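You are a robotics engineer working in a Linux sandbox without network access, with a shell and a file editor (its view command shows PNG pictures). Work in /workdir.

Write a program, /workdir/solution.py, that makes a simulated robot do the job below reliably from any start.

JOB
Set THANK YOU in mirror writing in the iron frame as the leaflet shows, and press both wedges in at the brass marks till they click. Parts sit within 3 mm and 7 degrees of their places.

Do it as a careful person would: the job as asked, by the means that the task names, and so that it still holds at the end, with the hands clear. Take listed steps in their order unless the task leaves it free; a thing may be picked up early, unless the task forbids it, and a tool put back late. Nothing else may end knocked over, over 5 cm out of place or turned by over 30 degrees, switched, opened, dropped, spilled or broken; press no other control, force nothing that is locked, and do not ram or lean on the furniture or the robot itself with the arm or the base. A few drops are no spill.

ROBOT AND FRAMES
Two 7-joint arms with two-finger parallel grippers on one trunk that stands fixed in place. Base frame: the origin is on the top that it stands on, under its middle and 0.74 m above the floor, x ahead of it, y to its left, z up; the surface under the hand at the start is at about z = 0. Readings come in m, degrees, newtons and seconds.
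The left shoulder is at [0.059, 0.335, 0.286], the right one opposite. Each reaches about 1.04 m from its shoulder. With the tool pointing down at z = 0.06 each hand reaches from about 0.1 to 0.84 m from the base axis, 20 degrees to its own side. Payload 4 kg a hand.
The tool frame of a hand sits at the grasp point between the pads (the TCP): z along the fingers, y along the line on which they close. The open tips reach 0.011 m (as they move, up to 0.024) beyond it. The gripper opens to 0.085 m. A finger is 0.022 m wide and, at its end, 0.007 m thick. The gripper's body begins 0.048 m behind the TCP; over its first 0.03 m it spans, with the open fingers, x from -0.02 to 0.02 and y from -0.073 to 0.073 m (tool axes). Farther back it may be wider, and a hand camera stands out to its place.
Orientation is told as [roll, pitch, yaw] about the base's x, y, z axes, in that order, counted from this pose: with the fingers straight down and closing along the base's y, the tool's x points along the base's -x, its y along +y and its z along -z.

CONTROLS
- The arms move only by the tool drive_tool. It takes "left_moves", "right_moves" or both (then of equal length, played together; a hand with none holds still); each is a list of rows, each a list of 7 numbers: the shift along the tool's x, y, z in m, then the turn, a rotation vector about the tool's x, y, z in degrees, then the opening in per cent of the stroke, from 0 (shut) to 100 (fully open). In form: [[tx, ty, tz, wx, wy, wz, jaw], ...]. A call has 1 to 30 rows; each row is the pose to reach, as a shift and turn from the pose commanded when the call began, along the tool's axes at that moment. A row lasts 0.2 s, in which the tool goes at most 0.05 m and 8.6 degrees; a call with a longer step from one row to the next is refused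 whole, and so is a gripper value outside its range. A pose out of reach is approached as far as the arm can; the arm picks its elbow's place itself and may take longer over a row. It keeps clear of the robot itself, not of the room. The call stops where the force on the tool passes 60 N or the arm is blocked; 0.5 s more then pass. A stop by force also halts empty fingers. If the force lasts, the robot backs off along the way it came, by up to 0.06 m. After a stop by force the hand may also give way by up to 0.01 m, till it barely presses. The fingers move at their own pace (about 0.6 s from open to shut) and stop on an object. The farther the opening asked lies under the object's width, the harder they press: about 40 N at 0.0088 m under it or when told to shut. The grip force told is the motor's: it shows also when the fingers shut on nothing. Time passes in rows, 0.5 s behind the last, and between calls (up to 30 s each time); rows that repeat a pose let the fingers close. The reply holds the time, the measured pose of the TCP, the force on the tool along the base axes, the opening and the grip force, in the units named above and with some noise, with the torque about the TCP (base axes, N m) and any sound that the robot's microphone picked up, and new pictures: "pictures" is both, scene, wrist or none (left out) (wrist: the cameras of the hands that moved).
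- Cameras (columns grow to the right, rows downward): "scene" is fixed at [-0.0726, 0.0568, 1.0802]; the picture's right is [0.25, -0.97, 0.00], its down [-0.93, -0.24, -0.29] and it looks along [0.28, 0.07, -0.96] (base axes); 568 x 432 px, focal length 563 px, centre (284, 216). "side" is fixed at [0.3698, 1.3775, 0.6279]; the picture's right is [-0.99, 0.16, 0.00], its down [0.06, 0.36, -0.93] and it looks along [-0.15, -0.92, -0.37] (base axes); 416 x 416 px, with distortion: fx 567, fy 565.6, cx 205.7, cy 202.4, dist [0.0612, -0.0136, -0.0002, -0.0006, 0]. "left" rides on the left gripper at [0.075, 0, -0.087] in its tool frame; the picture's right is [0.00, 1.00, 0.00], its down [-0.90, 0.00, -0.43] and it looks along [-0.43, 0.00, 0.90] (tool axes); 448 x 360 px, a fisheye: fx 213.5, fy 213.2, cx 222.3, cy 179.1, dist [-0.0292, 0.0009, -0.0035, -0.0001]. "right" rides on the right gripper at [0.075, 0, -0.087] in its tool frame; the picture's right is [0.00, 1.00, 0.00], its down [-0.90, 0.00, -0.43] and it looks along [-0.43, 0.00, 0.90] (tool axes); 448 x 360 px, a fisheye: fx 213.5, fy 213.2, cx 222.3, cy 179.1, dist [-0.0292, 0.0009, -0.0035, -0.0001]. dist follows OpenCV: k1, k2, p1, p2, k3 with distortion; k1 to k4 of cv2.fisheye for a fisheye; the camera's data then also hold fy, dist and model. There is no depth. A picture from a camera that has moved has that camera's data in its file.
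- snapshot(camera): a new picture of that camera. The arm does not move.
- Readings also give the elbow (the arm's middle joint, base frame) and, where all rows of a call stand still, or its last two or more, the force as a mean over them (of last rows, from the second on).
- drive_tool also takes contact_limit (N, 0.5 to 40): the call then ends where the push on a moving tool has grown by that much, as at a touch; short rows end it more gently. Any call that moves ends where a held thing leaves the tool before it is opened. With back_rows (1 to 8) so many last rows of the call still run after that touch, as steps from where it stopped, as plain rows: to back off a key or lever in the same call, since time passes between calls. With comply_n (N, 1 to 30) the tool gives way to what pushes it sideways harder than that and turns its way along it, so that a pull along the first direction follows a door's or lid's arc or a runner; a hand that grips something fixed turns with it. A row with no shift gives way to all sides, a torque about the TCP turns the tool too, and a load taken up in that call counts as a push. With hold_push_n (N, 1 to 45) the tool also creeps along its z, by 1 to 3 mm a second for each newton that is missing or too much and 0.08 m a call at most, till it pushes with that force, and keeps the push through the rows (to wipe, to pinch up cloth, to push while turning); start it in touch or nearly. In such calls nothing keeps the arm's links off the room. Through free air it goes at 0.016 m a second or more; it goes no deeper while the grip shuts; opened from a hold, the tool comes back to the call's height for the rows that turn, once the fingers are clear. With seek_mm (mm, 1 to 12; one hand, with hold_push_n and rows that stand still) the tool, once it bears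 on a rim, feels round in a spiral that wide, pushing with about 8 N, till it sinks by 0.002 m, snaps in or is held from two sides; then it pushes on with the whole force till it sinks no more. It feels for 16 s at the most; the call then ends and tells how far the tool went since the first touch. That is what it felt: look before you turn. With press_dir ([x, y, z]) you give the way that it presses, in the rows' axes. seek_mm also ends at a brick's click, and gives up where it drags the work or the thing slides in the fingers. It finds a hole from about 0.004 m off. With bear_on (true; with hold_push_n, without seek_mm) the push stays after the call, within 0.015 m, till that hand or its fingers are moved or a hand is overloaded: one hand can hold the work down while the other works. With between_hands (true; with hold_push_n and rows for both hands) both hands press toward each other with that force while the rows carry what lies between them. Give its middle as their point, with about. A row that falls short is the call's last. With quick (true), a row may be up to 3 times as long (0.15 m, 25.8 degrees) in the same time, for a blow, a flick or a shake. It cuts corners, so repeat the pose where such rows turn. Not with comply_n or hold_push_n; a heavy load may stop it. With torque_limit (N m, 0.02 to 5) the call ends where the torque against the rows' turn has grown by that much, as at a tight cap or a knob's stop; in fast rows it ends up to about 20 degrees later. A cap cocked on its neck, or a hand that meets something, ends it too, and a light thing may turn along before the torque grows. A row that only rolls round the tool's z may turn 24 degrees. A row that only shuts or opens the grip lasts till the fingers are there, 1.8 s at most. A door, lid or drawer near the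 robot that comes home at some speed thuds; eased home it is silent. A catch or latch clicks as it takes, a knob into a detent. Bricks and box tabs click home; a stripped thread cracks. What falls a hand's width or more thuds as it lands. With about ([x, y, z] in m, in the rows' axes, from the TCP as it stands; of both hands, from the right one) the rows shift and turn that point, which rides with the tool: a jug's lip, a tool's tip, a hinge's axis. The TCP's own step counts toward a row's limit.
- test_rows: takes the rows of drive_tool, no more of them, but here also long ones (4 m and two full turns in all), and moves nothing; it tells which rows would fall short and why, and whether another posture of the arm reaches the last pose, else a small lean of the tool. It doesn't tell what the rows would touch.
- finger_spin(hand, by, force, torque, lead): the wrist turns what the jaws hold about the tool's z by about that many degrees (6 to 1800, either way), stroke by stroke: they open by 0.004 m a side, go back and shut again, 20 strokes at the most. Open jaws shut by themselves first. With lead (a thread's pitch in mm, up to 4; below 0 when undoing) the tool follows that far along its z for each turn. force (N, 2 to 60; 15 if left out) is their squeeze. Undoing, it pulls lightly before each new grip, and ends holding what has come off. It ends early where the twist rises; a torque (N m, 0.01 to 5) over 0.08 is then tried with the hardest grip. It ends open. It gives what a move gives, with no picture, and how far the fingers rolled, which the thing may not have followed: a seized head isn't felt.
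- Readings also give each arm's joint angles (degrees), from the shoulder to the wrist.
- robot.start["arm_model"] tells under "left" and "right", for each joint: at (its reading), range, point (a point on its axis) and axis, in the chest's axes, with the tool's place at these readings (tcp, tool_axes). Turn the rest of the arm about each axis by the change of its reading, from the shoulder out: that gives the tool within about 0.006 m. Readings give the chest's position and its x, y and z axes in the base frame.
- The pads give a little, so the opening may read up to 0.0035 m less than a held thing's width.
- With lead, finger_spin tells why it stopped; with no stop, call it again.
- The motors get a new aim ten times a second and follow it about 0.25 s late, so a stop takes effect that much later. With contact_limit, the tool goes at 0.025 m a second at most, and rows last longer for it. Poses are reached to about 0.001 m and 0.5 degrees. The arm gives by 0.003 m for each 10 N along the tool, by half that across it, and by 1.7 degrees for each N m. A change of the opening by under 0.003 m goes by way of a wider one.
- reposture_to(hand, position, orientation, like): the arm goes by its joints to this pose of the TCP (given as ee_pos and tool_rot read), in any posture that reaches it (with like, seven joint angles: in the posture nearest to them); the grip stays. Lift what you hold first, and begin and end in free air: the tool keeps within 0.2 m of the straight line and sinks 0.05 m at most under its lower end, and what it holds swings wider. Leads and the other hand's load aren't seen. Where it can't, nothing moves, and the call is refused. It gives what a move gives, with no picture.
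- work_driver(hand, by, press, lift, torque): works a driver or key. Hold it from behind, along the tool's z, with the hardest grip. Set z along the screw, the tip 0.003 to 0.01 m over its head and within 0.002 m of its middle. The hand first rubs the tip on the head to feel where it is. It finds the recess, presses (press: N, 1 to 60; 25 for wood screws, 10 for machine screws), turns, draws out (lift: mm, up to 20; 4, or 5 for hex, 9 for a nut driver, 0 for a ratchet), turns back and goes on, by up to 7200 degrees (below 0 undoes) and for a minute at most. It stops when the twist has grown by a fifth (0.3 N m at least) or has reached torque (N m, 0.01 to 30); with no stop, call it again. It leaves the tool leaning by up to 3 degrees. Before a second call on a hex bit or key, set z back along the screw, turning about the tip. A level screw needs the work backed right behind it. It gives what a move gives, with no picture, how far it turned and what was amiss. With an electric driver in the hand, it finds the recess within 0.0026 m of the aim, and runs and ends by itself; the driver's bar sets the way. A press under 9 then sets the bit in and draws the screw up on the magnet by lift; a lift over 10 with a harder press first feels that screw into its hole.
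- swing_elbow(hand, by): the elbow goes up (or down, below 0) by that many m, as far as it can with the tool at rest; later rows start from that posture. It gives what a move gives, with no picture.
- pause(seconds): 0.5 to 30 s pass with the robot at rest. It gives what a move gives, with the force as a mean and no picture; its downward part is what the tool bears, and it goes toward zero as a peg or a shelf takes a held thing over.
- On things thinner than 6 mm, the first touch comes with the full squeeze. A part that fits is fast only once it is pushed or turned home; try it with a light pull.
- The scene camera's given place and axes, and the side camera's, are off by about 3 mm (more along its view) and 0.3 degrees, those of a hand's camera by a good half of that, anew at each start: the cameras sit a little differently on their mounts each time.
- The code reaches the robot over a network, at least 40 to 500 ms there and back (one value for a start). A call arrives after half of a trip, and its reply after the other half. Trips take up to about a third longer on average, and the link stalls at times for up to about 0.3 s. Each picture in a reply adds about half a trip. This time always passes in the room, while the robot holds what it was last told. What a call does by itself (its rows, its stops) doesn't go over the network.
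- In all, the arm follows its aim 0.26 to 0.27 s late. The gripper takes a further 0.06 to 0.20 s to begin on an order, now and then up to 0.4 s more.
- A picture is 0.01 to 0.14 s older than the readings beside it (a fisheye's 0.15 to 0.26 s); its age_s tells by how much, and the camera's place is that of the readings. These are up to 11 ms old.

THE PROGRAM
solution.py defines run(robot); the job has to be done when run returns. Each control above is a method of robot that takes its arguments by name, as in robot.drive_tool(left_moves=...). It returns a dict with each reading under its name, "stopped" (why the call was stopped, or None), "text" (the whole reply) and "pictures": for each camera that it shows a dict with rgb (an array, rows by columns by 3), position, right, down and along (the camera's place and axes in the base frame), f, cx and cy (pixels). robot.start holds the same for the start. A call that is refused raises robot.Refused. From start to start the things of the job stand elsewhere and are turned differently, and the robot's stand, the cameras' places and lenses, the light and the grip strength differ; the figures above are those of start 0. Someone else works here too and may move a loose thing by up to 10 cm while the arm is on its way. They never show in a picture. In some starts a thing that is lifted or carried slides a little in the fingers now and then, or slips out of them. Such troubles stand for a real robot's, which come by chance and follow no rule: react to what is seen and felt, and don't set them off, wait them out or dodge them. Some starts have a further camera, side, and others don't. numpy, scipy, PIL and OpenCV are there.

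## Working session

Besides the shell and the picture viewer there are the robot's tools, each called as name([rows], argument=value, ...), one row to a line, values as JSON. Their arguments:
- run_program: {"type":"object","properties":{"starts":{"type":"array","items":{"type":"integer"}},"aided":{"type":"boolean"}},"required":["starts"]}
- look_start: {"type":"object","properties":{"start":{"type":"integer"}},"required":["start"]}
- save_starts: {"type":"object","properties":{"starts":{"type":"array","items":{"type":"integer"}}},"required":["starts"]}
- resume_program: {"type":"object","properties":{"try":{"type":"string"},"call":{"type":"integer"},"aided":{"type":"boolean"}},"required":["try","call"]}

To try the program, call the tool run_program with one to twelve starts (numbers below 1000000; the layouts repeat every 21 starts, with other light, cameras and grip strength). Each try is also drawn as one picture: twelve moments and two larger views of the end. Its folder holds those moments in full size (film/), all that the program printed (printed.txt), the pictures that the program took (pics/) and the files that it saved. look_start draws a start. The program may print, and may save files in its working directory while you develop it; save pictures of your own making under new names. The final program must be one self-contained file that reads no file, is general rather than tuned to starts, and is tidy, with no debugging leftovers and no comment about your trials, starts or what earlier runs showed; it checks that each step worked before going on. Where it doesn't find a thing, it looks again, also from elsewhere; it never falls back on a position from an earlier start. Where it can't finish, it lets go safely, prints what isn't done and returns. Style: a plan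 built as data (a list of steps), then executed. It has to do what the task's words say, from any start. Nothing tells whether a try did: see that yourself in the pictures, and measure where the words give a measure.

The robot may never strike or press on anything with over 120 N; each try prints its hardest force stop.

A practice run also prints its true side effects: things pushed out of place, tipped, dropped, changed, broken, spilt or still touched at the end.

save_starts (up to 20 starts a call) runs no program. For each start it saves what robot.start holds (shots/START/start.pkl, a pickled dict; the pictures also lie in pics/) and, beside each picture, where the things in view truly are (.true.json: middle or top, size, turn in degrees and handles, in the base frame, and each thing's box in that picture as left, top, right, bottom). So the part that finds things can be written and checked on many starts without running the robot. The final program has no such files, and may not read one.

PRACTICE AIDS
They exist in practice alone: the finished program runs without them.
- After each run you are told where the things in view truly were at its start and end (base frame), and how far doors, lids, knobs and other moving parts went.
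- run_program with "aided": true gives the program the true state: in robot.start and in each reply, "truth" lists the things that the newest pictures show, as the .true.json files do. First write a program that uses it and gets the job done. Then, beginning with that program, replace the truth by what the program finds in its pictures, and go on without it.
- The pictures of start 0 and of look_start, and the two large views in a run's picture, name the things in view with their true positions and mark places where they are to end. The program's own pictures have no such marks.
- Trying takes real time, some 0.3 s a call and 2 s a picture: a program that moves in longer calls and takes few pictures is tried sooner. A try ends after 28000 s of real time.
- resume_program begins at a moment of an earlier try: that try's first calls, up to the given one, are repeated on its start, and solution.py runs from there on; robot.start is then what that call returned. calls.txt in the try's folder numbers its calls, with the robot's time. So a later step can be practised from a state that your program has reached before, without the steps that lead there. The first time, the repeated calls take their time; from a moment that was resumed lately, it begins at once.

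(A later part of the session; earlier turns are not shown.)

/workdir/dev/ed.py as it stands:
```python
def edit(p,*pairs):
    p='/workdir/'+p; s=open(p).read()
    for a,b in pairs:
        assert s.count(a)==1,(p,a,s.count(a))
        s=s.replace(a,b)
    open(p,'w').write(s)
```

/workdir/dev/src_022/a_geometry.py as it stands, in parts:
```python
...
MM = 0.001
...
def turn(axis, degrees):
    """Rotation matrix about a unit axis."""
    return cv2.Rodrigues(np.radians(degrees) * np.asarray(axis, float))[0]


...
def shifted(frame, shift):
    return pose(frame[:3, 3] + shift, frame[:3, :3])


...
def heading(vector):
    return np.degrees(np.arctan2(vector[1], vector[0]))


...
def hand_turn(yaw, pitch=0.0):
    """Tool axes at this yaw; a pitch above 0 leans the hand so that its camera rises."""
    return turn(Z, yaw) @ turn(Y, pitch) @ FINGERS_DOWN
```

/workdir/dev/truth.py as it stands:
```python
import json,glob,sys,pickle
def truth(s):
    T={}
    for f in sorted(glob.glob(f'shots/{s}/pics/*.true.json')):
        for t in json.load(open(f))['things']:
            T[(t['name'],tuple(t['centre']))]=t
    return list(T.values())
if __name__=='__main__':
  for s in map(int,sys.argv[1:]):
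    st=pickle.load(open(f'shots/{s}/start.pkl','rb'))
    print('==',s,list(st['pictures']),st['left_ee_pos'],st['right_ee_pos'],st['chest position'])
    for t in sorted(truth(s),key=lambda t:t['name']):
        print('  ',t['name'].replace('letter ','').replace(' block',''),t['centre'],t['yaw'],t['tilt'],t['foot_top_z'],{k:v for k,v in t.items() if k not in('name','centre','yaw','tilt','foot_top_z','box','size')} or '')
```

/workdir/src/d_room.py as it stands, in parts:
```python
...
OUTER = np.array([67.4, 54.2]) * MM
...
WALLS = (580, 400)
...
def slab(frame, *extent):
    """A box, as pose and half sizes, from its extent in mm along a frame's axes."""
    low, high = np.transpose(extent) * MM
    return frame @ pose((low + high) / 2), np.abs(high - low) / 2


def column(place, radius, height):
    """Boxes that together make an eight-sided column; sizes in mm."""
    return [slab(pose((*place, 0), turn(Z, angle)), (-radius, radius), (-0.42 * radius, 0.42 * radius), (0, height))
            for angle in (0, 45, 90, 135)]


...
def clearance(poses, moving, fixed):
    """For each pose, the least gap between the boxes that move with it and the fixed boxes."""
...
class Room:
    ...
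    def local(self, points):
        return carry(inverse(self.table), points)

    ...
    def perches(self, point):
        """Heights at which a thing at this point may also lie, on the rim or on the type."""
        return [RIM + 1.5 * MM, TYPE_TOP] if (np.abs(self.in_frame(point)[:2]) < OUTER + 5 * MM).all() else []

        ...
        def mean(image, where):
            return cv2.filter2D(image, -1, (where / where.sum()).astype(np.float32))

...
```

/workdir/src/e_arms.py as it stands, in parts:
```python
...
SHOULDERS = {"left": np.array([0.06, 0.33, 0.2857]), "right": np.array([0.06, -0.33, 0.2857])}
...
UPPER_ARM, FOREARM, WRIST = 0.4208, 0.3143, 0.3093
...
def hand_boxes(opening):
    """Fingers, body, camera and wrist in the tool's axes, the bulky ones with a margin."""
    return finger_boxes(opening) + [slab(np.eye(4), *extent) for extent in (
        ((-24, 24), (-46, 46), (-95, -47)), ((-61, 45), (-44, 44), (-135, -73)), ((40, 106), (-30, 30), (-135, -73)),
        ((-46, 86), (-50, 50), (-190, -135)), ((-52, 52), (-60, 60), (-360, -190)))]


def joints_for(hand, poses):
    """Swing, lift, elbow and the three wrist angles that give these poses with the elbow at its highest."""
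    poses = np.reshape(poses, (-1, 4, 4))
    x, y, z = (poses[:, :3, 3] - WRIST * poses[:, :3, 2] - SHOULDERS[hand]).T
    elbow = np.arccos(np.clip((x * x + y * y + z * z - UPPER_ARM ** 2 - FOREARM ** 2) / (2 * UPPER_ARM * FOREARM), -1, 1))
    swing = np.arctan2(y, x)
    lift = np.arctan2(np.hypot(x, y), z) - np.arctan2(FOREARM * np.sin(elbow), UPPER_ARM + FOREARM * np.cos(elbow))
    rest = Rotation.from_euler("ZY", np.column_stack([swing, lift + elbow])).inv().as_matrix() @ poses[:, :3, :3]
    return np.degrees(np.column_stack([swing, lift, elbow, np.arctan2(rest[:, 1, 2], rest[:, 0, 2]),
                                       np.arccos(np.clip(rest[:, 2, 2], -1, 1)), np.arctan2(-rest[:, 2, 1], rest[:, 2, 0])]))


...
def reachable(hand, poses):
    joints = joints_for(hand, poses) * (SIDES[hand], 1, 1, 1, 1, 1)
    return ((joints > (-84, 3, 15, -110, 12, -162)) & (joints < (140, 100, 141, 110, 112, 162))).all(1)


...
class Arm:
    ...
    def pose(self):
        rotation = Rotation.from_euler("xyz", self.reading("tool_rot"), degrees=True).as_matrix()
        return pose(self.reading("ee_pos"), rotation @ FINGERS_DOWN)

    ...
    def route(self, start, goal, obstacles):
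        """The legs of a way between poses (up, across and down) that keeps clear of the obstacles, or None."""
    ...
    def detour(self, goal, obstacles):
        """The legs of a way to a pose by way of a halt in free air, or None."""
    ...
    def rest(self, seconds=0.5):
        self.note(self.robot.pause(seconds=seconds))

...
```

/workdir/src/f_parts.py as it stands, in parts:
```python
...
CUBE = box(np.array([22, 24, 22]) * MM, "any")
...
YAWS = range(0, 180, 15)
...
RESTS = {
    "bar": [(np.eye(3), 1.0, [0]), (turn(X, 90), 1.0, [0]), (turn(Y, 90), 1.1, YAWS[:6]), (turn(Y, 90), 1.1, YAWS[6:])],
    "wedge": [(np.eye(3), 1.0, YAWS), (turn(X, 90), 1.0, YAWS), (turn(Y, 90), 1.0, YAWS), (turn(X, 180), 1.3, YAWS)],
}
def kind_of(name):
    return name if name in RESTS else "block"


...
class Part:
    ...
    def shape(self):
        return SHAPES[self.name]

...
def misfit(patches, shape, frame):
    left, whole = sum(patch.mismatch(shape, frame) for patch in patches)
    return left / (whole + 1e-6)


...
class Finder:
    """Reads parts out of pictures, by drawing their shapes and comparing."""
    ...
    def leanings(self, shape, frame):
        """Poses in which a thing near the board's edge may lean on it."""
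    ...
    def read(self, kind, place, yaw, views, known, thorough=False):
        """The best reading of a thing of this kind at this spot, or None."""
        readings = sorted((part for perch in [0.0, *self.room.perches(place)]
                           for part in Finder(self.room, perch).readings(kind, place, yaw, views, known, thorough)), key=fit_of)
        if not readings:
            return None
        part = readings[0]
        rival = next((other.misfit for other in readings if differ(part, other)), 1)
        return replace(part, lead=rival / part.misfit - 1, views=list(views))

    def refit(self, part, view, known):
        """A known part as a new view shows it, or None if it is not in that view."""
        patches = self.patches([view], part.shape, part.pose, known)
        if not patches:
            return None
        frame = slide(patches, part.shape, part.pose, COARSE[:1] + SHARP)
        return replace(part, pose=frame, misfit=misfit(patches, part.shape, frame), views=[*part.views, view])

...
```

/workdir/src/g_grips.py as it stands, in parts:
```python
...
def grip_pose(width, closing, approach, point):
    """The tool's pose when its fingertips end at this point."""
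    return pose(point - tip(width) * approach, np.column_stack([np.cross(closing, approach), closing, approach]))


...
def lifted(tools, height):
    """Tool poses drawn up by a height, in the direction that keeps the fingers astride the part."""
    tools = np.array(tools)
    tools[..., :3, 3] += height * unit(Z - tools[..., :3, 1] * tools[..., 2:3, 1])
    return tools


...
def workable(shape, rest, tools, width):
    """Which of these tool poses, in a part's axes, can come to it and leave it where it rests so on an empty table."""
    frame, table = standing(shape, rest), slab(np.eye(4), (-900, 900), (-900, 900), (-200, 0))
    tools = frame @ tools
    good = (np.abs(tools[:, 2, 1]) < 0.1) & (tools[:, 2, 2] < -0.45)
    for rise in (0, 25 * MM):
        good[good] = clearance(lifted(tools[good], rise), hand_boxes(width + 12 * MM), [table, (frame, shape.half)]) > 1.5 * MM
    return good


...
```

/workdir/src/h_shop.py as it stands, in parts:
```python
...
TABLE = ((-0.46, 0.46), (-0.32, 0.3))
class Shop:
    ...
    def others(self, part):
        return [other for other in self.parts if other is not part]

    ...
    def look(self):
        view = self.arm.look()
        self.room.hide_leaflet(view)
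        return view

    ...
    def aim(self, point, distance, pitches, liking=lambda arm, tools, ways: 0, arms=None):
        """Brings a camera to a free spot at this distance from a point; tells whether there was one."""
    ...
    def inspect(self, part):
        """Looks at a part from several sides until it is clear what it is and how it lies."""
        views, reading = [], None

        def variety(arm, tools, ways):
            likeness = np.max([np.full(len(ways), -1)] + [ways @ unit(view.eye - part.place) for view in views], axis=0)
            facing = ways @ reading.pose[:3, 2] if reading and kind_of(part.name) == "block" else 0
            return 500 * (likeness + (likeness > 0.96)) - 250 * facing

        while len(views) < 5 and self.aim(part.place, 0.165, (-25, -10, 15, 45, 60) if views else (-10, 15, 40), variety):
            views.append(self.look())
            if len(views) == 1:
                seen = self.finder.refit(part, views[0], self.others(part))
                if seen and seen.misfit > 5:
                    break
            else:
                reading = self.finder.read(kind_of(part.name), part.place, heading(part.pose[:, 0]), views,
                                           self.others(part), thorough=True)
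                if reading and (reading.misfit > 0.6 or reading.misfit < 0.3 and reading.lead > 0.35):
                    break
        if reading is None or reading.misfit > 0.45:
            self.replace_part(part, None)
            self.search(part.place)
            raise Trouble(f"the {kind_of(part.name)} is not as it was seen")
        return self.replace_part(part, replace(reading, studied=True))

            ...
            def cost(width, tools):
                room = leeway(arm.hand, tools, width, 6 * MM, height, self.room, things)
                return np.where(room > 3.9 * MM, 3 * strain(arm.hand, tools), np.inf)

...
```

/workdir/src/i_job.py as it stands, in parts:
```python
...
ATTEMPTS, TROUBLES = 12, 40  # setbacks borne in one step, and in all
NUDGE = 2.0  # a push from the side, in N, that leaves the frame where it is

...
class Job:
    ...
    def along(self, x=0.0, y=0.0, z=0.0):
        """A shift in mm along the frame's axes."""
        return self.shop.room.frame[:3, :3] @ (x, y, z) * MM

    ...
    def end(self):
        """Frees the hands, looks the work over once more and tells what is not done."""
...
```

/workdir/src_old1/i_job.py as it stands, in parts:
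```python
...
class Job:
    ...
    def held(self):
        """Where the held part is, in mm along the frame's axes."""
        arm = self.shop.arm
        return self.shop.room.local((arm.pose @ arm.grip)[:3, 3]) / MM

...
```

```bash
cd /workdir && cat src/a_geometry.py src/b_shapes.py src/c_pictures.py; cat dev/build.py; awk 'length>120' src/*.py | wc -l; awk 'length>125' src/*.py | wc -l
```

```text
import copy
import itertools
from dataclasses import dataclass, field, replace

import cv2
import numpy as np
from scipy import ndimage
from scipy.optimize import least_squares
from scipy.spatial.transform import Rotation

MM = 0.001
X, Y, Z = np.eye(3)
HANDS = ("left", "right")


# ---------------------------------------------------------------- geometry

def turn(axis, degrees):
    """Rotation matrix about a unit axis."""
    return cv2.Rodrigues(np.radians(degrees) * np.asarray(axis, float))[0]


def turn_vector(rotation):
    """Rotation vector of a matrix, in degrees."""
    return Rotation.from_matrix(rotation).as_rotvec(degrees=True)


def pose(place=(0, 0, 0), rotation=np.eye(3)):
    result = np.eye(4)
    result[:3, :3] = rotation
    result[:3, 3] = place
    return result


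def inverse(frame):
    return pose(-frame[:3, :3].T @ frame[:3, 3], frame[:3, :3].T)


def carry(frame, points):
    """Points given in a frame, expressed in that frame's parent."""
    return np.asarray(points) @ frame[:3, :3].T + frame[:3, 3]


def shifted(frame, shift):
    return pose(frame[:3, 3] + shift, frame[:3, :3])


def nudge(vector):
    """Pose from three shifts in mm and three turns in degrees."""
    return pose(np.asarray(vector[:3]) * MM, cv2.Rodrigues(np.radians(vector[3:6]))[0])


def unit(vector):
    return vector / (np.linalg.norm(vector, axis=-1, keepdims=True) + 1e-12)


def angle_between(a, b):
    return np.degrees(np.arccos(np.clip(unit(a) @ unit(b), -1, 1)))


def heading(vector):
    return np.degrees(np.arctan2(vector[1], vector[0]))


def wrap(degrees):
    return (degrees + 180) % 360 - 180


def apart(a, b):
    """Distance and angle between two poses."""
    cosine = (np.trace(a[:3, :3].T @ b[:3, :3]) - 1) / 2
    return np.linalg.norm(a[:3, 3] - b[:3, 3]), np.degrees(np.arccos(np.clip(cosine, -1, 1)))


def blend(a, b, share):
    rotation = cv2.Rodrigues(share * np.radians(turn_vector(a[:3, :3].T @ b[:3, :3])))[0]
    return pose(a[:3, 3] + share * (b[:3, 3] - a[:3, 3]), a[:3, :3] @ rotation)


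FINGERS_DOWN = np.diag([-1.0, 1.0, -1.0])


def hand_turn(yaw, pitch=0.0):
    """Tool axes at this yaw; a pitch above 0 leans the hand so that its camera rises."""
    return turn(Z, yaw) @ turn(Y, pitch) @ FINGERS_DOWN


# ---------------------------------------------------------------- the things of the job

RELIEF = 2.0 * MM  # how far a letter stands out of its block

# Warmth and greenness of each material over its brightness, and how far the light may shift them.
TINTS = {
    "wood": ((0.47, 0.04), (0.17, 0.04)),
    "ink": ((-0.45, -0.30), (0.20, 0.12)),
    "red": ((0.80, -0.50), (0.20, 0.12)),
    "bar": ((0.55, -0.15), (0.20, 0.05)),
    "brass": ((0.95, 0.20), (0.30, 0.12)),
    "any": ((0.47, 0.0), (0.03, 0.0)),
}


class Shape:
    """A solid as flat faces. A face is (loops of points, outward normal, material, shade);
    faces with the same shade are drawn in one colour."""

    def __init__(self, size, body, relief=(), coloured=True):
        self.half = np.asarray(size) / 2
        self.radius = np.linalg.norm(self.half)
        self.corners = np.array(list(itertools.product((-1, 1), repeat=3))) * self.half
        self.coloured, self.body_faces = coloured, len(body)
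        faces = [*body, *relief]
        loops = [np.asarray(loop, float) for face in faces for loop in face[0]]
        spans = iter(np.split(np.arange(sum(map(len, loops))), np.cumsum([len(loop) for loop in loops])))
        self.points = np.vstack(loops)
        self.loops = [[next(spans) for _ in face[0]] for face in faces]
        self.normals = np.array([face[1] for face in faces])
        self.offsets = np.array([np.dot(face[1], face[0][0][0]) for face in faces])
        materials = {face[3]: face[2] for face in faces}
        self.shades = [list(materials).index(face[3]) + 1 for face in faces]
        self.tints = np.array([TINTS[material] for material in materials.values()])


def prism(loops, low, high, material, shade=None, axes=np.eye(3)):
    """The faces of an outline (anticlockwise, its holes clockwise) drawn out along the third axis."""
    def lifted(loop, height):
        return np.column_stack([loop, np.full(len(loop), height)]) @ axes

    faces = []
    for loop in loops:
        lower, upper = lifted(loop, low), lifted(loop, high)
        for k in range(len(loop)):
            normal = unit(np.cross(lower[k] - lower[k - 1], axes[2]))
            faces.append(([[lower[k - 1], lower[k], upper[k], upper[k - 1]]], normal, material, shade or len(faces)))
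    if shade is None:
        faces.append(([lifted(loop, low) for loop in loops], -axes[2], material, "foot"))
    return faces + [([lifted(loop, high) for loop in loops], axes[2], material, (material, "top"))]


def rectangle(width, depth, x=0.0, y=0.0):
    return np.array([(-1, -1), (1, -1), (1, 1), (-1, 1)]) * (width / 2, depth / 2) + (x, y)


def box(size, material, coloured=True):
    return Shape(size, prism([rectangle(*size[:2])], -size[2] / 2, size[2] / 2, material), coloured=coloured)


def arc(x, y, width, height, start, end, count):
    angles = np.radians(np.linspace(start, end, count))
    return list(zip(x + width * np.cos(angles), y + height * np.sin(angles)))


# Width of each block in mm and the outline of its sign as it prints, in hundredths of the sign's size.
SIGNS = {
    "T": (20, [[(38, 0), (62, 0), (62, 84), (100, 84), (100, 100), (0, 100), (0, 84), (38, 84)]]),
    "H": (22, [[(0, 0), (25, 0), (25, 42), (75, 42), (75, 0), (100, 0), (100, 100), (75, 100), (75, 59),
                (25, 59), (25, 100), (0, 100)]]),
    "A": (23, [[(0, 0), (21, 0), (31, 26), (69, 26), (79, 0), (100, 0), (63, 100), (37, 100)],
               [(35, 41), (50, 84), (65, 41)]]),
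    "N": (21, [[(0, 0), (22, 0), (22, 76), (72, 0), (100, 0), (100, 100), (78, 100), (78, 24), (28, 100), (0, 100)]]),
    "K": (23, [[(0, 0), (22, 0), (22, 36), (35, 46), (74, 0), (100, 0), (51, 58), (96, 100), (70, 100), (22, 55),
                (22, 100), (0, 100)]]),
    "Y": (23, [[(39, 0), (61, 0), (61, 41), (100, 100), (76, 100), (50, 58), (24, 100), (0, 100), (39, 41)]]),
    "O": (22, [arc(50, 50, 51, 51, 0, 337.5, 16), arc(50, 50, 29, 35, 360, 30, 12)]),
    "U": (21, [[*arc(50, 36, 50, 37, 180, 360, 7), (100, 100), (76, 100), *arc(50, 36, 26, 21, 360, 180, 5),
                (24, 100), (0, 100)]]),
    "E": (20, [[(0, 0), (100, 0), (100, 16), (26, 16), (26, 43), (91, 43), (91, 59), (26, 59), (26, 84), (96, 84),
                (96, 100), (0, 100)]]),
    "R": (21, [[(0, 0), (23, 0), (23, 38), (49, 38), (74, 0), (100, 0), (71, 42), *arc(60, 71, 34, 29, -50, 90, 5),
                (0, 100)], [(23, 54), (23, 84), *arc(56, 69, 15, 15, 90, -90, 4)]]),
    "heart": (22, [[(50, 11), *arc(73, 68, 27, 19, -35, 140, 6), (50, 78), *arc(27, 68, 27, 19, 40, 215, 6)]]),
}


def block(name):
    """A type block: x across the sign, y up the sign, which stands mirrored on top."""
    width, outline = SIGNS[name]
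    size = np.array([width, 25, 23]) * MM
    shoulder = size[2] / 2 - RELIEF
    loops = [(np.array(loop[::-1]) / 100 - 0.5) * (3.6 - width, 21.6) * MM for loop in outline]
    paint = "red" if name == "heart" else "ink"
    return Shape(size, prism([rectangle(*size[:2])], -size[2] / 2, shoulder, "wood"),
                 prism(loops, shoulder, size[2] / 2, paint, shade="flank"))


def wedge():
    """A brass wedge: x along it, its thin foot down."""
    profile = np.array([(-2.2, -14), (2.2, -14), (4.5, -6), (4.5, 14), (-4.5, 14), (-4.5, -6)]) * MM
    return Shape(np.array([24, 9, 28]) * MM, prism([profile], -12 * MM, 12 * MM, "brass", axes=np.array([Y, Z, X])))


SHAPES = {**{name: block(name) for name in SIGNS}, "bar": box(np.array([109, 12, 14]) * MM, "bar"), "wedge": wedge()}


# ---------------------------------------------------------------- pictures

CHANNEL_WEIGHTS = np.float32([1.0, 2.0])
FINE = 3  # shapes are drawn this much finer than the picture


def smooth(image, sigma):
    return cv2.GaussianBlur(image, (0, 0), sigma)


def squared(colour):
    """Squared size of a colour difference, in units of one that starts to count less."""
    return (colour[..., 0] ** 2 + colour[..., 1] ** 2) / 0.09


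class View:
    """A picture in colour channels in which table, board, iron and shadows come out as zero."""

    def __init__(self, picture, mount=np.eye(4), hidden=()):
        axes = np.column_stack([picture["right"], picture["down"], picture["along"]])
        self.frame = pose(picture["position"], Rotation.from_matrix(axes).as_matrix()) @ mount
        self.focal = np.array([picture["f"], picture.get("fy", picture["f"])])
        self.middle = np.array([picture["cx"], picture["cy"]])
        self.model, self.dist = picture.get("model"), picture.get("dist")
        rgb = picture["rgb"].astype(np.float32)
        self.valid = self.open_part(rgb.shape[:2], hidden)
        self.channels = self.balanced(rgb)

    @property
    def eye(self):
        return self.frame[:3, 3]

    def reseated(self, mount):
        """The same view with the camera sitting differently on its mount."""
        twin = copy.copy(self)
        twin.frame = self.frame @ mount
        return twin

    def project(self, points):
        x, y, z = np.moveaxis(carry(inverse(self.frame), points), -1, 0)
        radius = np.hypot(x, y) + 1e-12
        if self.model == "fisheye":
            angle = np.minimum(np.arctan2(radius, z), 1.4)
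            reach = angle * np.polyval([*self.dist[::-1], 1], angle ** 2)
        else:
            reach = radius / np.maximum(z, 1e-3)
        return np.stack([x, y], -1) * (reach / radius)[..., None] * self.focal + self.middle

    def open_part(self, size, hidden):
        """The pixels that neither the lens's rim nor the given solids cover."""
        valid = np.ones(size, np.uint8)
        if self.model == "fisheye":
            rows, columns = np.indices(size)
            valid[np.hypot(columns - self.middle[0], rows - self.middle[1]) > 1.01 * self.focal[0]] = 0
        for corners in hidden:
            self.blank(valid, corners)
        return valid.astype(np.float32)

    def blank(self, image, points):
        """Sets to zero what a solid with these corners covers of an image."""
        cv2.fillConvexPoly(image, cv2.convexHull(self.project(points).round().astype(np.int32)), 0)

    def balanced(self, rgb):
        """Warmth, greenness and brightness, white-balanced on the grey things round each pixel."""
        logs = np.log(smooth(rgb, 1.0) + 4)
        cast = np.dstack([logs[..., 0] - logs[..., 2], logs[..., 1] - (logs[..., 0] + logs[..., 2]) / 2])
        lit = (self.valid > 0) & (logs.mean(-1) > np.log(28))
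        usual = np.median(cast[lit & (np.abs(cast - (-0.03, 0.03)) < (0.3, 0.1)).all(-1)], axis=0)
        local = usual
        for sigma, margin in ((24, (0.22, 0.075)), (7, (0.15, 0.07))):
            grey = (lit & (np.abs(cast - local) < margin).all(-1)).astype(np.uint8)
            grey = cv2.erode(grey, np.ones((5, 5), np.uint8)).astype(np.float32)[..., None]
            local = (smooth(cast * grey, sigma) + 0.02 * local) / (smooth(grey, sigma)[..., None] + 0.02)
        red = rgb[..., 0] * np.exp(-local[..., 0] / 2)
        green = rgb[..., 1] * np.exp(-local[..., 1])
        blue = rgb[..., 2] * np.exp(local[..., 0] / 2)
        return np.dstack([red - blue, green - (red + blue) / 2, (red + green + blue) / 3]).astype(np.float32)

    def sample(self, image, points):
        """An image's values at a grid of points in the room, and whether each point is in view."""
        pixels = self.project(points).astype(np.float32)
        return (cv2.remap(image, pixels, None, cv2.INTER_LINEAR),
                cv2.remap(self.valid, pixels, None, cv2.INTER_LINEAR) > 0.99)


class Patch:
    """The part of a view round one thing, redrawn as a small pinhole picture to compare shapes with."""

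    def __init__(self, view, shape, frame, margin=9 * MM, others=()):
        self.view = view
        forward = unit(frame[:3, 3] - view.eye)
        side = max((frame[:3, 0], frame[:3, 1]), key=lambda a: min(np.linalg.norm(np.cross(a, forward)), 0.3))
        down = unit(np.cross(forward, side))
        self.camera = pose(view.eye, np.column_stack([np.cross(down, forward), down, forward]))
        self.to_camera = inverse(self.camera)
        self.distance = np.linalg.norm(frame[:3, 3] - view.eye)
        self.focal = min(view.focal[0], self.distance / (0.55 * MM))
        self.corner = np.zeros(2)
        outline = self.pixels(carry(frame, shape.corners))
        border = margin * self.focal / self.distance
        self.corner = np.floor(outline.min(0) - border)
        self.size = np.minimum(np.ceil(outline.max(0) + border) - self.corner, 400).astype(int)
        rows, columns = np.indices(self.size[::-1])
        rays = np.dstack([columns + self.corner[0], rows + self.corner[1], np.full(rows.shape, self.focal)])
        channels, seen = view.sample(view.channels, carry(self.camera, rays))
        self.weight = (seen & ~self.covered(shape, frame, others)).astype(np.float32)
        own = self.silhouette(shape, frame)
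        self.share = self.weight[own].mean() if own.any() else 0.0
        level = np.mean(channels[..., 2][own]) + 8 if own.any() else 100.0
        self.light = channels[..., 2] / level
        self.colour = channels[..., :2] / level * CHANNEL_WEIGHTS

    def pixels(self, points):
        local = carry(self.to_camera, points)
        return local[:, :2] / np.maximum(local[:, 2:], 0.01) * self.focal - self.corner

    def silhouette(self, shape, frame, grow=0):
        mask = np.zeros(self.size[::-1], np.uint8)
        outline = cv2.convexHull((self.pixels(carry(frame, shape.corners)) * 16).astype(np.int32))
        cv2.fillConvexPoly(mask, outline, 1, cv2.LINE_8, 4)
        return cv2.dilate(mask, np.ones((2 * grow + 1,) * 2, np.uint8)) > 0

    def plain(self):
        """The same patch with all colours alike."""
        twin = copy.copy(self)
        strength = np.linalg.norm(self.colour, axis=-1)
        twin.light = np.clip(4 * strength / (self.light + 0.1) - 0.4, 0, 1) * (0.6 + strength)
        twin.colour = twin.light[..., None] * np.float32(TINTS["any"][0])
        return twin

    def covered(self, shape, frame, others):
        """The pixels that belong to other things."""
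        own = self.silhouette(shape, frame)
        mask = np.zeros(own.shape, bool)
        for other_shape, other_frame in others:
            offset = carry(self.to_camera, other_frame[:3, 3])
            if offset[2] < 0.02 or np.hypot(*offset[:2]) > shape.radius + other_shape.radius + 0.025:
                continue
            theirs = self.silhouette(other_shape, other_frame, grow=2)
            if in_front(self.view.eye, other_shape, other_frame, shape, frame):
                mask |= theirs
            elif other_shape.coloured:
                mask |= theirs & ~own
        return mask

    def labels(self, shape, frame):
        """A fine drawing of a shape in which each face has its colour's number."""
        points = ((self.pixels(carry(frame, shape.points)) * FINE + (FINE - 1) / 2) * 16).astype(np.int32)
        eye = (self.view.eye - frame[:3, 3]) @ frame[:3, :3]
        shown = np.flatnonzero(shape.normals @ eye > shape.offsets)
        if eye[2] < shape.half[2] - RELIEF:
            shown = np.concatenate([shown[shown >= shape.body_faces], shown[shown < shape.body_faces]])
        labels = np.zeros(self.size[::-1] * FINE, np.uint8)
        for face in shown.tolist():
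            cv2.fillPoly(labels, [points[loop] for loop in shape.loops[face]], shape.shades[face], cv2.LINE_8, 4)
        return labels

    def colours(self, shape, labels):
        """Each face's colour (its material's tint at its brightness in the picture) and the shading over it."""
        labels, kernel = labels[1::FINE, 1::FINE].copy(), np.ones((3, 3), np.uint8)
        inner = cv2.erode(labels, kernel) == cv2.dilate(labels, kernel)
        weight = (self.weight * (0.05 + inner) + 1e-6).ravel()
        total, light, warm, green = (np.bincount(labels.ravel(), weight * np.ravel(v), len(shape.tints) + 1)[1:]
                                     for v in (1.0, self.light, self.colour[..., 0], self.colour[..., 1]))
        tint = np.column_stack([warm, green]) / CHANNEL_WEIGHTS / (light[:, None] + 1e-9)
        tint = np.clip(tint, shape.tints[:, 0] - shape.tints[:, 1], shape.tints[:, 0] + shape.tints[:, 1])
        level = np.maximum((light + 0.01) / (total + 0.01), 0.15)
        inside = self.weight * (inner & (labels > 0))
        flat = np.append(0, level).astype(np.float32)[labels]
        shading = (smooth(self.light * inside, 2.5) + 0.003) / (smooth(flat * inside, 2.5) + 0.003)
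        paints = np.zeros((256, 1, 2), np.float32)
        paints[1:len(level) + 1, 0] = tint * CHANNEL_WEIGHTS * level[:, None]
        return paints, cv2.merge([np.clip(shading, 0.5, 2)] * 2)

    def draw(self, labels, colours, blur):
        paints, shading = colours
        fine = cv2.LUT(cv2.merge([labels] * 2), paints)
        coarse = cv2.blur(fine, (FINE, FINE))[1::FINE, 1::FINE]
        return smooth(coarse * shading, np.hypot(blur, 0.9))

    def target(self, blur):
        return smooth(self.colour, blur) if blur else self.colour

    def mismatch(self, shape, frame):
        """What this shape leaves unexplained, and what there is to explain."""
        labels, target = self.labels(shape, frame), self.target(0.6)
        drawn = self.draw(labels, self.colours(shape, labels), 0.6)
        left, whole = (np.log1p(squared(image)) for image in (target - drawn, target))
        return np.array([(left * self.weight).sum(), (whole * self.weight).sum()])


def in_front(eye, shape, frame, other_shape, other_frame):
    """Whether the first box can hide the second, judged by the face that parts them best."""
    best, answer = -np.inf, False
    for sign, (a, at), (b, bt) in ((-1, (shape, frame), (other_shape, other_frame)),
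                                   (1, (other_shape, other_frame), (shape, frame))):
        corners, local_eye = carry(inverse(at) @ bt, b.corners), carry(inverse(at), eye)
        for axis, way in itertools.product(range(3), (1, -1)):
            gap = (way * corners[:, axis]).min() - a.half[axis]
            if gap > best:
                best, answer = gap, sign * (way * local_eye[axis] - a.half[axis]) > 0
    return answer


def descend(patches, shape, placed, count, stages, prior=0.0):
    """Gauss-Newton on the pictures: placed(values) is the shape's pose; the values are about mm."""
    values = np.zeros(count)
    for blur, rounds in stages:
        step = max(0.4, 0.4 * blur)
        for _ in range(rounds):
            matrix, gradient = np.diag(np.ones(count) * prior + 0.02), -prior * values
            frames = [placed(values + shift) for shift in np.vstack([np.zeros(count), step * np.eye(count),
                                                                     -step * np.eye(count)])]
            for patch in patches:
                labels = [patch.labels(shape, frame) for frame in frames]
                colours = patch.colours(shape, labels[0])
                drawn = np.array([patch.draw(drawing, colours, blur) for drawing in labels])
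                error = patch.target(blur) - drawn[0]
                weight = (patch.weight / (1 + squared(error))).repeat(2)
                slopes = (drawn[1:count + 1] - drawn[count + 1:]).reshape(count, -1) / (2 * step)
                matrix += (slopes * weight) @ slopes.T
                gradient += (slopes * weight) @ error.ravel()
            change = np.clip(1.4 * np.linalg.solve(matrix, gradient), -3, 3)
            values = values + change
            if np.abs(change).max() < 0.06 + 0.06 * blur:
                break
    return placed(values)
import glob,sys
src=''.join(open(f).read() for f in sorted(glob.glob('/workdir/src/[a-z]_*.py')))
open('/workdir/dev/core.py','w').write(src)
if 'final' in sys.argv: open('/workdir/solution.py','w').write(src)
print(src.count('\n'),'lines')
import ast,builtins
tree=ast.parse(src); defined=set(dir(builtins))
for n in ast.walk(tree):
    if isinstance(n,(ast.FunctionDef,ast.ClassDef)): defined.add(n.name)
    elif isinstance(n,ast.Name) and not isinstance(n.ctx,ast.Load): defined.add(n.id)
    elif isinstance(n,ast.arg): defined.add(n.arg)
    elif isinstance(n,ast.alias): defined.add(n.asname or n.name)
    elif isinstance(n,ast.ExceptHandler) and n.name: defined.add(n.name)
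used={n.id for n in ast.walk(tree) if isinstance(n,ast.Name) and isinstance(n.ctx,ast.Load)}|{n.attr for n in ast.walk(tree) if isinstance(n,ast.Attribute)}
und={n.id for n in ast.walk(tree) if isinstance(n,ast.Name)}-defined
if und: print('UNDEFINED',und); sys.exit(1)
tops=[n.name for n in ast.walk(tree) if isinstance(n,(ast.FunctionDef,ast.ClassDef))]+[t.id for n in tree.body if isinstance(n,ast.Assign) for x in n.targets for t in ast.walk(x) if isinstance(t,ast.Name)]
un=[n for n in tops if n not in used and not n.startswith('__') and n!='run' and f'"{n}"' not in src]
if un: print('unused',un)
30
12
```

```bash
cd /workdir && awk 'length>120 {print FILENAME":"FNR": "$0}' src/*.py; cat dev/ed.py dev/dryall.sh
```

```text
src/d_room.py:80:         return [slab(self.table, (way * 16, way * 44), (y, y + 4.5), (9, 18.5)) for way in (-1, 1) for y in (106, 119.5)]
src/d_room.py:97:         return [slab(self.sheet, (-wide, wide), (0, 310), (-50, 1)), slab(self.leaflet, (-wide, wide), (60, 200), (0, 100)),
src/d_room.py:98:                 slab(self.table, (-900, 900), (WALLS[1], 900), (0, 900)), slab(self.table, (WALLS[0], 900), (-900, 900), (0, 900)),
src/d_room.py:100:                 *column((0, 0), 55, 110), *(side for shoulder in SHOULDERS.values() for side in column(shoulder[:2], 48, 350))]
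src/d_room.py:188:         edge = mean(light, (beyond > 2 * MM) & (beyond < 12 * MM)) - mean(light, (beyond < 0) & (beyond > -10 * MM) & ~mark)
src/d_room.py:226:         fine, broad = (ndimage.gaussian_filter(light, (1.5, sigma), order=(0, 1), mode="nearest") for sigma in (2.0, 7.0))
src/d_room.py:227:         rise = (np.abs(fine - broad) * (fine * (fine - broad) > 0) if half is OUTER else np.minimum(fine - broad, 2 * fine))[:, margin:-margin]
src/e_arms.py:42:     elbow = np.arccos(np.clip((x * x + y * y + z * z - UPPER_ARM ** 2 - FOREARM ** 2) / (2 * UPPER_ARM * FOREARM), -1, 1))
src/e_arms.py:47:                                        np.arccos(np.clip(rest[:, 2, 2], -1, 1)), np.arctan2(-rest[:, 2, 1], rest[:, 2, 0])]))
src/e_arms.py:195:         halts = np.array([pose(SHOULDERS[self.hand] * (1, 1, 0) + turn(Z, swing) @ (radius, 0, height), hand_turn(swing + spin))
src/e_arms.py:214:         """How many rows can be played before the elbow, which wanders sideways as the joints turn, might reach a wall."""
src/e_arms.py:223:         legs = reachable(self.hand, goal)[0] and (self.route(self.pose, goal, obstacles) or self.detour(goal, obstacles))
src/f_parts.py:70:         return self.upright and self.misfit < 0.28 and self.lead > {"block": 0.25, "bar": 0.15, "wedge": 1}[kind_of(self.name)]
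src/f_parts.py:192:         starts = [flat] + [lean for yaw in (0, 30, 60) for lean in self.leanings(CUBE, flat @ pose(rotation=turn(Z, yaw)))]
src/f_parts.py:232:                            for part in Finder(self.room, perch).readings(kind, place, yaw, views, known, thorough)), key=fit_of)
src/g_grips.py:61:                     firm = 1 + 0.5 * min(np.log(len(held) * cell / (220 * MM ** 2)), 0) - 15 * np.linalg.norm(held.mean(0))
src/g_grips.py:90:             space[left] = np.minimum(space[left], np.where(least < 0.9 * MM, -1, least + 3 * MM) if fixed is ground else least)
src/g_grips.py:117:         good[good] = clearance(lifted(tools[good], rise), hand_boxes(width + 12 * MM), [table, (frame, shape.half)]) > 1.5 * MM
src/g_grips.py:131:     return np.array([grip_pose(2 * half[1], way * Y, turn(Y, lean) @ -Z, (offset, 0, half[2] - depth)) for way in (1, -1)])
src/h_shop.py:171:         area = [np.clip((middle - reach, middle + reach), *limits) for middle, limits in zip(self.room.local(place), TABLE)]
src/h_shop.py:205:         while len(views) < 5 and self.aim(part.place, 0.165, (-25, -10, 15, 45, 60) if views else (-10, 15, 40), variety):
src/h_shop.py:232:             good = (room > 1.5 * MM) & reachable(arm.hand, goal @ tools) & reachable(arm.hand, lifted(goal @ tools, 0.06))
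src/h_shop.py:244:         from_part, from_frame = (np.linalg.norm(points - place, axis=1) for place in (part.place, self.room.frame[:3, 3]))
src/h_shop.py:271:                 costs += np.min([np.max([cost(width, goals @ tool) for tool in group], axis=0) for width, group in onward], axis=0)
src/h_shop.py:322:             anew = self.finder.read(kind_of(part.name), seen.place, heading(seen.pose[:, 0]), seen.views, self.others(part))
src/h_shop.py:383:             return tool @ pose(arm.grip[:3, 3] + (values[0] * MM, 0, values[1] * MM), turn(Y, values[2] * scale) @ arm.grip[:3, :3])
src/h_shop.py:387:         if (distance > 3.5 * MM or angle > 3) and misfit(patches, shape, seen) < 0.6 * misfit(patches, shape, tool @ arm.grip):
src/h_shop.py:417:         seen = self.finder.read(kind_of(part.name), part.place, heading(part.pose[:, 0]), [self.look()], self.others(part))
src/i_job.py:46:         self.troubles = (Trouble, robot.Refused, ValueError, LookupError, cv2.error)  # the last three from a useless picture
src/i_job.py:245:         readings = [shop.finder.refit(Part(step.name, shifted(place, self.along(x))), view, shop.others(part)) for x in shifts]
def edit(p,*pairs):
    p='/workdir/'+p; s=open(p).read()
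    for a,b in pairs:
        assert s.count(a)==1,(p,a,s.count(a))
        s=s.replace(a,b)
    open(p,'w').write(s)
cd /workdir; python dev/build.py || exit; export OMP_NUM_THREADS=1 OPENBLAS_NUM_THREADS=1
timeout 570 python dev/dry.py 0 1 2 3 4 5 6 7 8 9 10 > /tmp/a.txt 2>&1 & timeout 570 python dev/dry.py 11 12 13 14 15 16 17 18 19 20 >/tmp/b.txt 2>&1; wait; cat /tmp/a.txt /tmp/b.txt | grep -v '^  *File\|\^\^\|~~\|^$' | cut -c1-200
```

```bash
cd /workdir && cp -r src /tmp/src_before_tidy && cat > /tmp/e3.py <<'EOF'
import sys; sys.path.insert(0, 'dev')
from ed import edit
edit('src/a_geometry.py',
('import copy\n', '''"""Sets THANK YOU in mirror writing in the iron frame and presses both wedges home.

The hand cameras find the frame and the parts by drawing their shapes and comparing them with the pictures.
build_plan lists the steps; Job fetches each part, turns it upright if need be, sets it by touch and looks
whether it is in its place before it goes on.
"""
import copy
'''))
edit('src/d_room.py',
('''        return [slab(self.table, (way * 16, way * 44), (y, y + 4.5), (9, 18.5)) for way in (-1, 1) for y in (106, 119.5)]
''', '''        return [slab(self.table, (way * 16, way * 44), (y, y + 4.5), (9, 18.5))
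                for way in (-1, 1) for y in (106, 119.5)]
'''),
('''        return [slab(self.sheet, (-wide, wide), (0, 310), (-50, 1)), slab(self.leaflet, (-wide, wide), (60, 200), (0, 100)),
                slab(self.table, (-900, 900), (WALLS[1], 900), (0, 900)), slab(self.table, (WALLS[0], 900), (-900, 900), (0, 900)),
''', '''        return [slab(self.sheet, (-wide, wide), (0, 310), (-50, 1)),
                slab(self.leaflet, (-wide, wide), (60, 200), (0, 100)),
                slab(self.table, (-900, 900), (WALLS[1], 900), (0, 900)),
                slab(self.table, (WALLS[0], 900), (-900, 900), (0, 900)),
'''),
('''                *column((0, 0), 55, 110), *(side for shoulder in SHOULDERS.values() for side in column(shoulder[:2], 48, 350))]
''', '''                *column((0, 0), 55, 110),
                *(side for shoulder in SHOULDERS.values() for side in column(shoulder[:2], 48, 350))]
'''),
('''        edge = mean(light, (beyond > 2 * MM) & (beyond < 12 * MM)) - mean(light, (beyond < 0) & (beyond > -10 * MM) & ~mark)
''', '''        outside, rim = (beyond > 2 * MM) & (beyond < 12 * MM), (beyond < 0) & (beyond > -10 * MM) & ~mark
        edge = mean(light, outside) - mean(light, rim)
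'''),
('''        fine, broad = (ndimage.gaussian_filter(light, (1.5, sigma), order=(0, 1), mode="nearest") for sigma in (2.0, 7.0))
        rise = (np.abs(fine - broad) * (fine * (fine - broad) > 0) if half is OUTER else np.minimum(fine - broad, 2 * fine))[:, margin:-margin]
''', '''        fine, broad = (ndimage.gaussian_filter(light, (1.5, sigma), order=(0, 1), mode="nearest")[:, margin:-margin]
                       for sigma in (2.0, 7.0))
        rise = (np.abs(fine - broad) * (fine * (fine - broad) > 0) if half is OUTER else
                np.minimum(fine - broad, 2 * fine))
'''))
edit('src/e_arms.py',
('''    elbow = np.arccos(np.clip((x * x + y * y + z * z - UPPER_ARM ** 2 - FOREARM ** 2) / (2 * UPPER_ARM * FOREARM), -1, 1))
''', '''    cosine = (x * x + y * y + z * z - UPPER_ARM ** 2 - FOREARM ** 2) / (2 * UPPER_ARM * FOREARM)
    elbow = np.arccos(np.clip(cosine, -1, 1))
'''),
('''    return np.degrees(np.column_stack([swing, lift, elbow, np.arctan2(rest[:, 1, 2], rest[:, 0, 2]),
                                       np.arccos(np.clip(rest[:, 2, 2], -1, 1)), np.arctan2(-rest[:, 2, 1], rest[:, 2, 0])]))
''', '''    roll, pitch = np.arctan2(rest[:, 1, 2], rest[:, 0, 2]), np.arccos(np.clip(rest[:, 2, 2], -1, 1))
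    return np.degrees(np.column_stack([swing, lift, elbow, roll, pitch, np.arctan2(-rest[:, 2, 1], rest[:, 2, 0])]))
'''),
('''        halts = np.array([pose(SHOULDERS[self.hand] * (1, 1, 0) + turn(Z, swing) @ (radius, 0, height), hand_turn(swing + spin))
''', '''        foot = SHOULDERS[self.hand] * (1, 1, 0)
        halts = np.array([pose(foot + turn(Z, swing) @ (radius, 0, height), hand_turn(swing + spin))
'''),
('''        """How many rows can be played before the elbow, which wanders sideways as the joints turn, might reach a wall."""
''', '''        """How many rows can be played before the elbow, which wanders as the joints turn, might reach a wall."""
'''),
('''        legs = reachable(self.hand, goal)[0] and (self.route(self.pose, goal, obstacles) or self.detour(goal, obstacles))
''', '''        legs = reachable(self.hand, goal)[0] and (self.route(self.pose, goal, obstacles)
                                                  or self.detour(goal, obstacles))
'''))
edit('src/f_parts.py',
('''        return self.upright and self.misfit < 0.28 and self.lead > {"block": 0.25, "bar": 0.15, "wedge": 1}[kind_of(self.name)]
''', '''        least_lead = {"block": 0.25, "bar": 0.15, "wedge": 1}[kind_of(self.name)]
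        return self.upright and self.misfit < 0.28 and self.lead > least_lead
'''),
('''        starts = [flat] + [lean for yaw in (0, 30, 60) for lean in self.leanings(CUBE, flat @ pose(rotation=turn(Z, yaw)))]
''', '''        starts = [flat] + [lean for yaw in (0, 30, 60)
                           for lean in self.leanings(CUBE, flat @ pose(rotation=turn(Z, yaw)))]
'''),
('''        readings = sorted((part for perch in [0.0, *self.room.perches(place)]
                           for part in Finder(self.room, perch).readings(kind, place, yaw, views, known, thorough)), key=fit_of)
''', '''        finders = [Finder(self.room, perch) for perch in (0.0, *self.room.perches(place))]
        readings = sorted((part for finder in finders
                           for part in finder.readings(kind, place, yaw, views, known, thorough)), key=fit_of)
'''),
('''    "bar": [(np.eye(3), 1.0, [0]), (turn(X, 90), 1.0, [0]), (turn(Y, 90), 1.1, YAWS[:6]), (turn(Y, 90), 1.1, YAWS[6:])],
''', '''    "bar": [(np.eye(3), 1.0, [0]), (turn(X, 90), 1.0, [0]), (turn(Y, 90), 1.1, YAWS[:6]), (turn(Y, 90), 1.1, YAWS[6:])],
'''))
edit('src/g_grips.py',
('''                    firm = 1 + 0.5 * min(np.log(len(held) * cell / (220 * MM ** 2)), 0) - 15 * np.linalg.norm(held.mean(0))
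''', '''                    cover = min(len(held) * cell / (220 * MM ** 2), 1)
                    firm = 1 + 0.5 * np.log(cover) - 15 * np.linalg.norm(held.mean(0))
'''),
('''            space[left] = np.minimum(space[left], np.where(least < 0.9 * MM, -1, least + 3 * MM) if fixed is ground else least)
''', '''            if fixed is ground:
                least = np.where(least < 0.9 * MM, -1, least + 3 * MM)
            space[left] = np.minimum(space[left], least)
'''),
('''    for rise in (0, 25 * MM):
        good[good] = clearance(lifted(tools[good], rise), hand_boxes(width + 12 * MM), [table, (frame, shape.half)]) > 1.5 * MM
''', '''    hand = hand_boxes(width + 12 * MM)
    for rise in (0, 25 * MM):
        good[good] = clearance(lifted(tools[good], rise), hand, [table, (frame, shape.half)]) > 1.5 * MM
'''),
('''    return np.array([grip_pose(2 * half[1], way * Y, turn(Y, lean) @ -Z, (offset, 0, half[2] - depth)) for way in (1, -1)])
''', '''    point = (offset, 0, half[2] - depth)
    return np.array([grip_pose(2 * half[1], way * Y, turn(Y, lean) @ -Z, point) for way in (1, -1)])
'''))
edit('src/h_shop.py',
('''        area = [np.clip((middle - reach, middle + reach), *limits) for middle, limits in zip(self.room.local(place), TABLE)]
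''', '''        area = [np.clip((middle - reach, middle + reach), *limits)
                for middle, limits in zip(self.room.local(place), TABLE)]
'''),
('''        while len(views) < 5 and self.aim(part.place, 0.165, (-25, -10, 15, 45, 60) if views else (-10, 15, 40), variety):
            views.append(self.look())
''', '''        for pitches in [(-10, 15, 40)] + 4 * [(-25, -10, 15, 45, 60)]:
            if not self.aim(part.place, 0.165, pitches, variety):
                break
            views.append(self.look())
'''),
('''            good = (room > 1.5 * MM) & reachable(arm.hand, goal @ tools) & reachable(arm.hand, lifted(goal @ tools, 0.06))
''', '''            good = ((room > 1.5 * MM) & reachable(arm.hand, goal @ tools)
                    & reachable(arm.hand, lifted(goal @ tools, 0.06)))
'''),
('''        from_part, from_frame = (np.linalg.norm(points - place, axis=1) for place in (part.place, self.room.frame[:3, 3]))
''', '''        from_part, from_frame = (np.linalg.norm(points - end[:3, 3], axis=1) for end in (part.pose, self.room.frame))
'''),
('''                costs += np.min([np.max([cost(width, goals @ tool) for tool in group], axis=0) for width, group in onward], axis=0)
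''', '''                costs += np.min([np.max([cost(width, goals @ tool) for tool in group], axis=0)
                                 for width, group in onward], axis=0)
'''),
('''            anew = self.finder.read(kind_of(part.name), seen.place, heading(seen.pose[:, 0]), seen.views, self.others(part))
''', '''            anew = self.finder.reread(seen, seen.views, self.others(part))
'''),
('''                reading = self.finder.read(kind_of(part.name), part.place, heading(part.pose[:, 0]), views,
                                           self.others(part), thorough=True)
''', '''                reading = self.finder.reread(part, views, self.others(part), thorough=True)
'''),
('''        seen = self.finder.read(kind_of(part.name), part.place, heading(part.pose[:, 0]), [self.look()], self.others(part))
''', '''        seen = self.finder.reread(part, [self.look()], self.others(part))
'''),
('''            return tool @ pose(arm.grip[:3, 3] + (values[0] * MM, 0, values[1] * MM), turn(Y, values[2] * scale) @ arm.grip[:3, :3])
''', '''            return tool @ pose(arm.grip[:3, 3] + (values[0] * MM, 0, values[1] * MM),
                               turn(Y, values[2] * scale) @ arm.grip[:3, :3])
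'''),
('''        if (distance > 3.5 * MM or angle > 3) and misfit(patches, shape, seen) < 0.6 * misfit(patches, shape, tool @ arm.grip):
''', '''        fits_better = misfit(patches, shape, seen) < 0.6 * misfit(patches, shape, tool @ arm.grip)
        if fits_better and (distance > 3.5 * MM or angle > 3):
'''))
edit('src/f_parts.py',
('''    def refit(self, part, view, known):
''', '''    def reread(self, part, views, known, thorough=False):
        """The best reading of what lies where a part is thought to be, or None."""
        return self.read(kind_of(part.name), part.place, heading(part.pose[:, 0]), views, known, thorough)

    def refit(self, part, view, known):
'''))
edit('src/i_job.py',
('''        self.troubles = (Trouble, robot.Refused, ValueError, LookupError, cv2.error)  # the last three from a useless picture
''', '''        self.troubles = (Trouble, robot.Refused, *PICTURE_ERRORS)
'''),
('''NUDGE = 2.0  #''', '''PICTURE_ERRORS = (ValueError, LookupError, cv2.error)  # what a useless picture can raise
NUDGE = 2.0  #'''),
('''        readings = [shop.finder.refit(Part(step.name, shifted(place, self.along(x))), view, shop.others(part)) for x in shifts]
''', '''        readings = [shop.finder.refit(Part(step.name, shifted(place, self.along(x))), view, shop.others(part))
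                    for x in shifts]
'''))
EOF
python /tmp/e3.py && awk 'length>120 {print FILENAME":"FNR": "$0}' src/*.py; bash dev/dryall.sh
```

```text
2254 lines
0 BAD 14 sim 62 cpu 1 flips  bumps [] 
     ", line 1751, in approach
    anew = self.finder.reread(seen, seen.views, self.others(part))
AttributeError: 'Fi' object has no attribute 'reread'. Did you mean: 'read'?
1 BAD 15 sim 52 cpu 1 flips  bumps [] 
     ", line 1751, in approach
    anew = self.finder.reread(seen, seen.views, self.others(part))
AttributeError: 'Fi' object has no attribute 'reread'. Did you mean: 'read'?
2 BAD 15 sim 49 cpu 1 flips  bumps [] 
     ", line 1751, in approach
    anew = self.finder.reread(seen, seen.views, self.others(part))
AttributeError: 'Fi' object has no attribute 'reread'. Did you mean: 'read'?
3 BAD 15 sim 51 cpu 1 flips  bumps [] 
     ", line 1751, in approach
    anew = self.finder.reread(seen, seen.views, self.others(part))
AttributeError: 'Fi' object has no attribute 'reread'. Did you mean: 'read'?
4 BAD 15 sim 52 cpu 1 flips  bumps [] 
     ", line 1751, in approach
    anew = self.finder.reread(seen, seen.views, self.others(part))
AttributeError: 'Fi' object has no attribute 'reread'. Did you mean: 'read'?
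5 BAD 14 sim 51 cpu 3 flips  bumps [] 
     ", line 1751, in approach
    anew = self.finder.reread(seen, seen.views, self.others(part))
AttributeError: 'Fi' object has no attribute 'reread'. Did you mean: 'read'?
6 BAD 16 sim 63 cpu 3 flips  bumps [] 
     ", line 1751, in approach
    anew = self.finder.reread(seen, seen.views, self.others(part))
AttributeError: 'Fi' object has no attribute 'reread'. Did you mean: 'read'?
7 BAD 14 sim 55 cpu 1 flips  bumps [] 
     ", line 1751, in approach
    anew = self.finder.reread(seen, seen.views, self.others(part))
AttributeError: 'Fi' object has no attribute 'reread'. Did you mean: 'read'?
8 BAD 15 sim 52 cpu 3 flips  bumps [] 
     ", line 1751, in approach
    anew = self.finder.reread(seen, seen.views, self.others(part))
AttributeError: 'Fi' object has no attribute 'reread'. Did you mean: 'read'?
9 BAD 15 sim 51 cpu 1 flips  bumps [] 
     ", line 1751, in approach
    anew = self.finder.reread(seen, seen.views, self.others(part))
AttributeError: 'Fi' object has no attribute 'reread'. Did you mean: 'read'?
10 BAD 14 sim 54 cpu 1 flips  bumps [] 
     n inspect
    reading = self.finder.reread(part, views, self.others(part), thorough=True)
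AttributeError: 'Fi' object has no attribute 'reread'. Did you mean: 'read'?
11 BAD 14 sim 70 cpu 1 flips  bumps [] 
     n inspect
    reading = self.finder.reread(part, views, self.others(part), thorough=True)
AttributeError: 'Fi' object has no attribute 'reread'. Did you mean: 'read'?
12 BAD 15 sim 51 cpu 2 flips  bumps [] 
     ", line 1751, in approach
    anew = self.finder.reread(seen, seen.views, self.others(part))
AttributeError: 'Fi' object has no attribute 'reread'. Did you mean: 'read'?
13 BAD 14 sim 49 cpu 1 flips  bumps [] 
     ", line 1751, in approach
    anew = self.finder.reread(seen, seen.views, self.others(part))
AttributeError: 'Fi' object has no attribute 'reread'. Did you mean: 'read'?
14 BAD 15 sim 49 cpu 1 flips  bumps [] 
     ", line 1751, in approach
    anew = self.finder.reread(seen, seen.views, self.others(part))
AttributeError: 'Fi' object has no attribute 'reread'. Did you mean: 'read'?
15 BAD 15 sim 53 cpu 3 flips  bumps [] 
     ", line 1751, in approach
    anew = self.finder.reread(seen, seen.views, self.others(part))
AttributeError: 'Fi' object has no attribute 'reread'. Did you mean: 'read'?
16 BAD 15 sim 61 cpu 1 flips  bumps [] 
     ", line 1751, in approach
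    anew = self.finder.reread(seen, seen.views, self.others(part))
AttributeError: 'Fi' object has no attribute 'reread'. Did you mean: 'read'?
17 BAD 14 sim 49 cpu 1 flips  bumps [] 
     ", line 1751, in approach
    anew = self.finder.reread(seen, seen.views, self.others(part))
AttributeError: 'Fi' object has no attribute 'reread'. Did you mean: 'read'?
18 BAD 15 sim 51 cpu 3 flips  bumps [] 
     ", line 1751, in approach
    anew = self.finder.reread(seen, seen.views, self.others(part))
AttributeError: 'Fi' object has no attribute 'reread'. Did you mean: 'read'?
19 BAD 14 sim 50 cpu 1 flips  bumps [] 
     ", line 1751, in approach
    anew = self.finder.reread(seen, seen.views, self.others(part))
AttributeError: 'Fi' object has no attribute 'reread'. Did you mean: 'read'?
20 BAD 15 sim 58 cpu 1 flips  bumps [] 
     ", line 1751, in approach
    anew = self.finder.reread(seen, seen.views, self.others(part))
AttributeError: 'Fi' object has no attribute 'reread'. Did you mean: 'read'?
```

```bash
cd /workdir && grep -n -A12 "class Fi" dev/dry.py | cut -c1-220
```

```text
79:    class Fi:
80-        def read(s,kind,place,yaw,views,known,thorough=False):
81-            p=min(F.parts,key=lambda p:np.linalg.norm(p.place-place)); return replace(p,pose=p.pose.copy())
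82-        def refit(s,part,view,known): return replace(part,misfit=.1)
83-        def discover(s,colours,views,known): return [replace(p,pose=p.pose.copy()) for p in F.parts if all(np.linalg.norm(p.place-k.place)>.008 for k in known)]
84-    shop.finder=Fi()
85-    class Vw:
86-        def __init__(s,arm): s.eye=carry(arm.pose,arm.lens)
87-    def look(self): F.t+=1; return Vw(self)
88-    Arm.look=look; room.hide_leaflet=lambda v:None; room.locate_leaflet=lambda v:True; shop.check_grip=lambda *a:None
89-    shop.calibrate=lambda arm:(shop.aim(room.at(0,0,RIM),.17,[0],arms=[arm]),(room.frame,[]))[1]; shop.follow_frame=lambda v:None; C.ColourMap=lambda *a:None; job.press_bar=job.press_wedge=lambda s:None; Arm.rest=lamb
90-    pd=shop.put_down; th=shop.turning_hold
91-    def thold(part):
```

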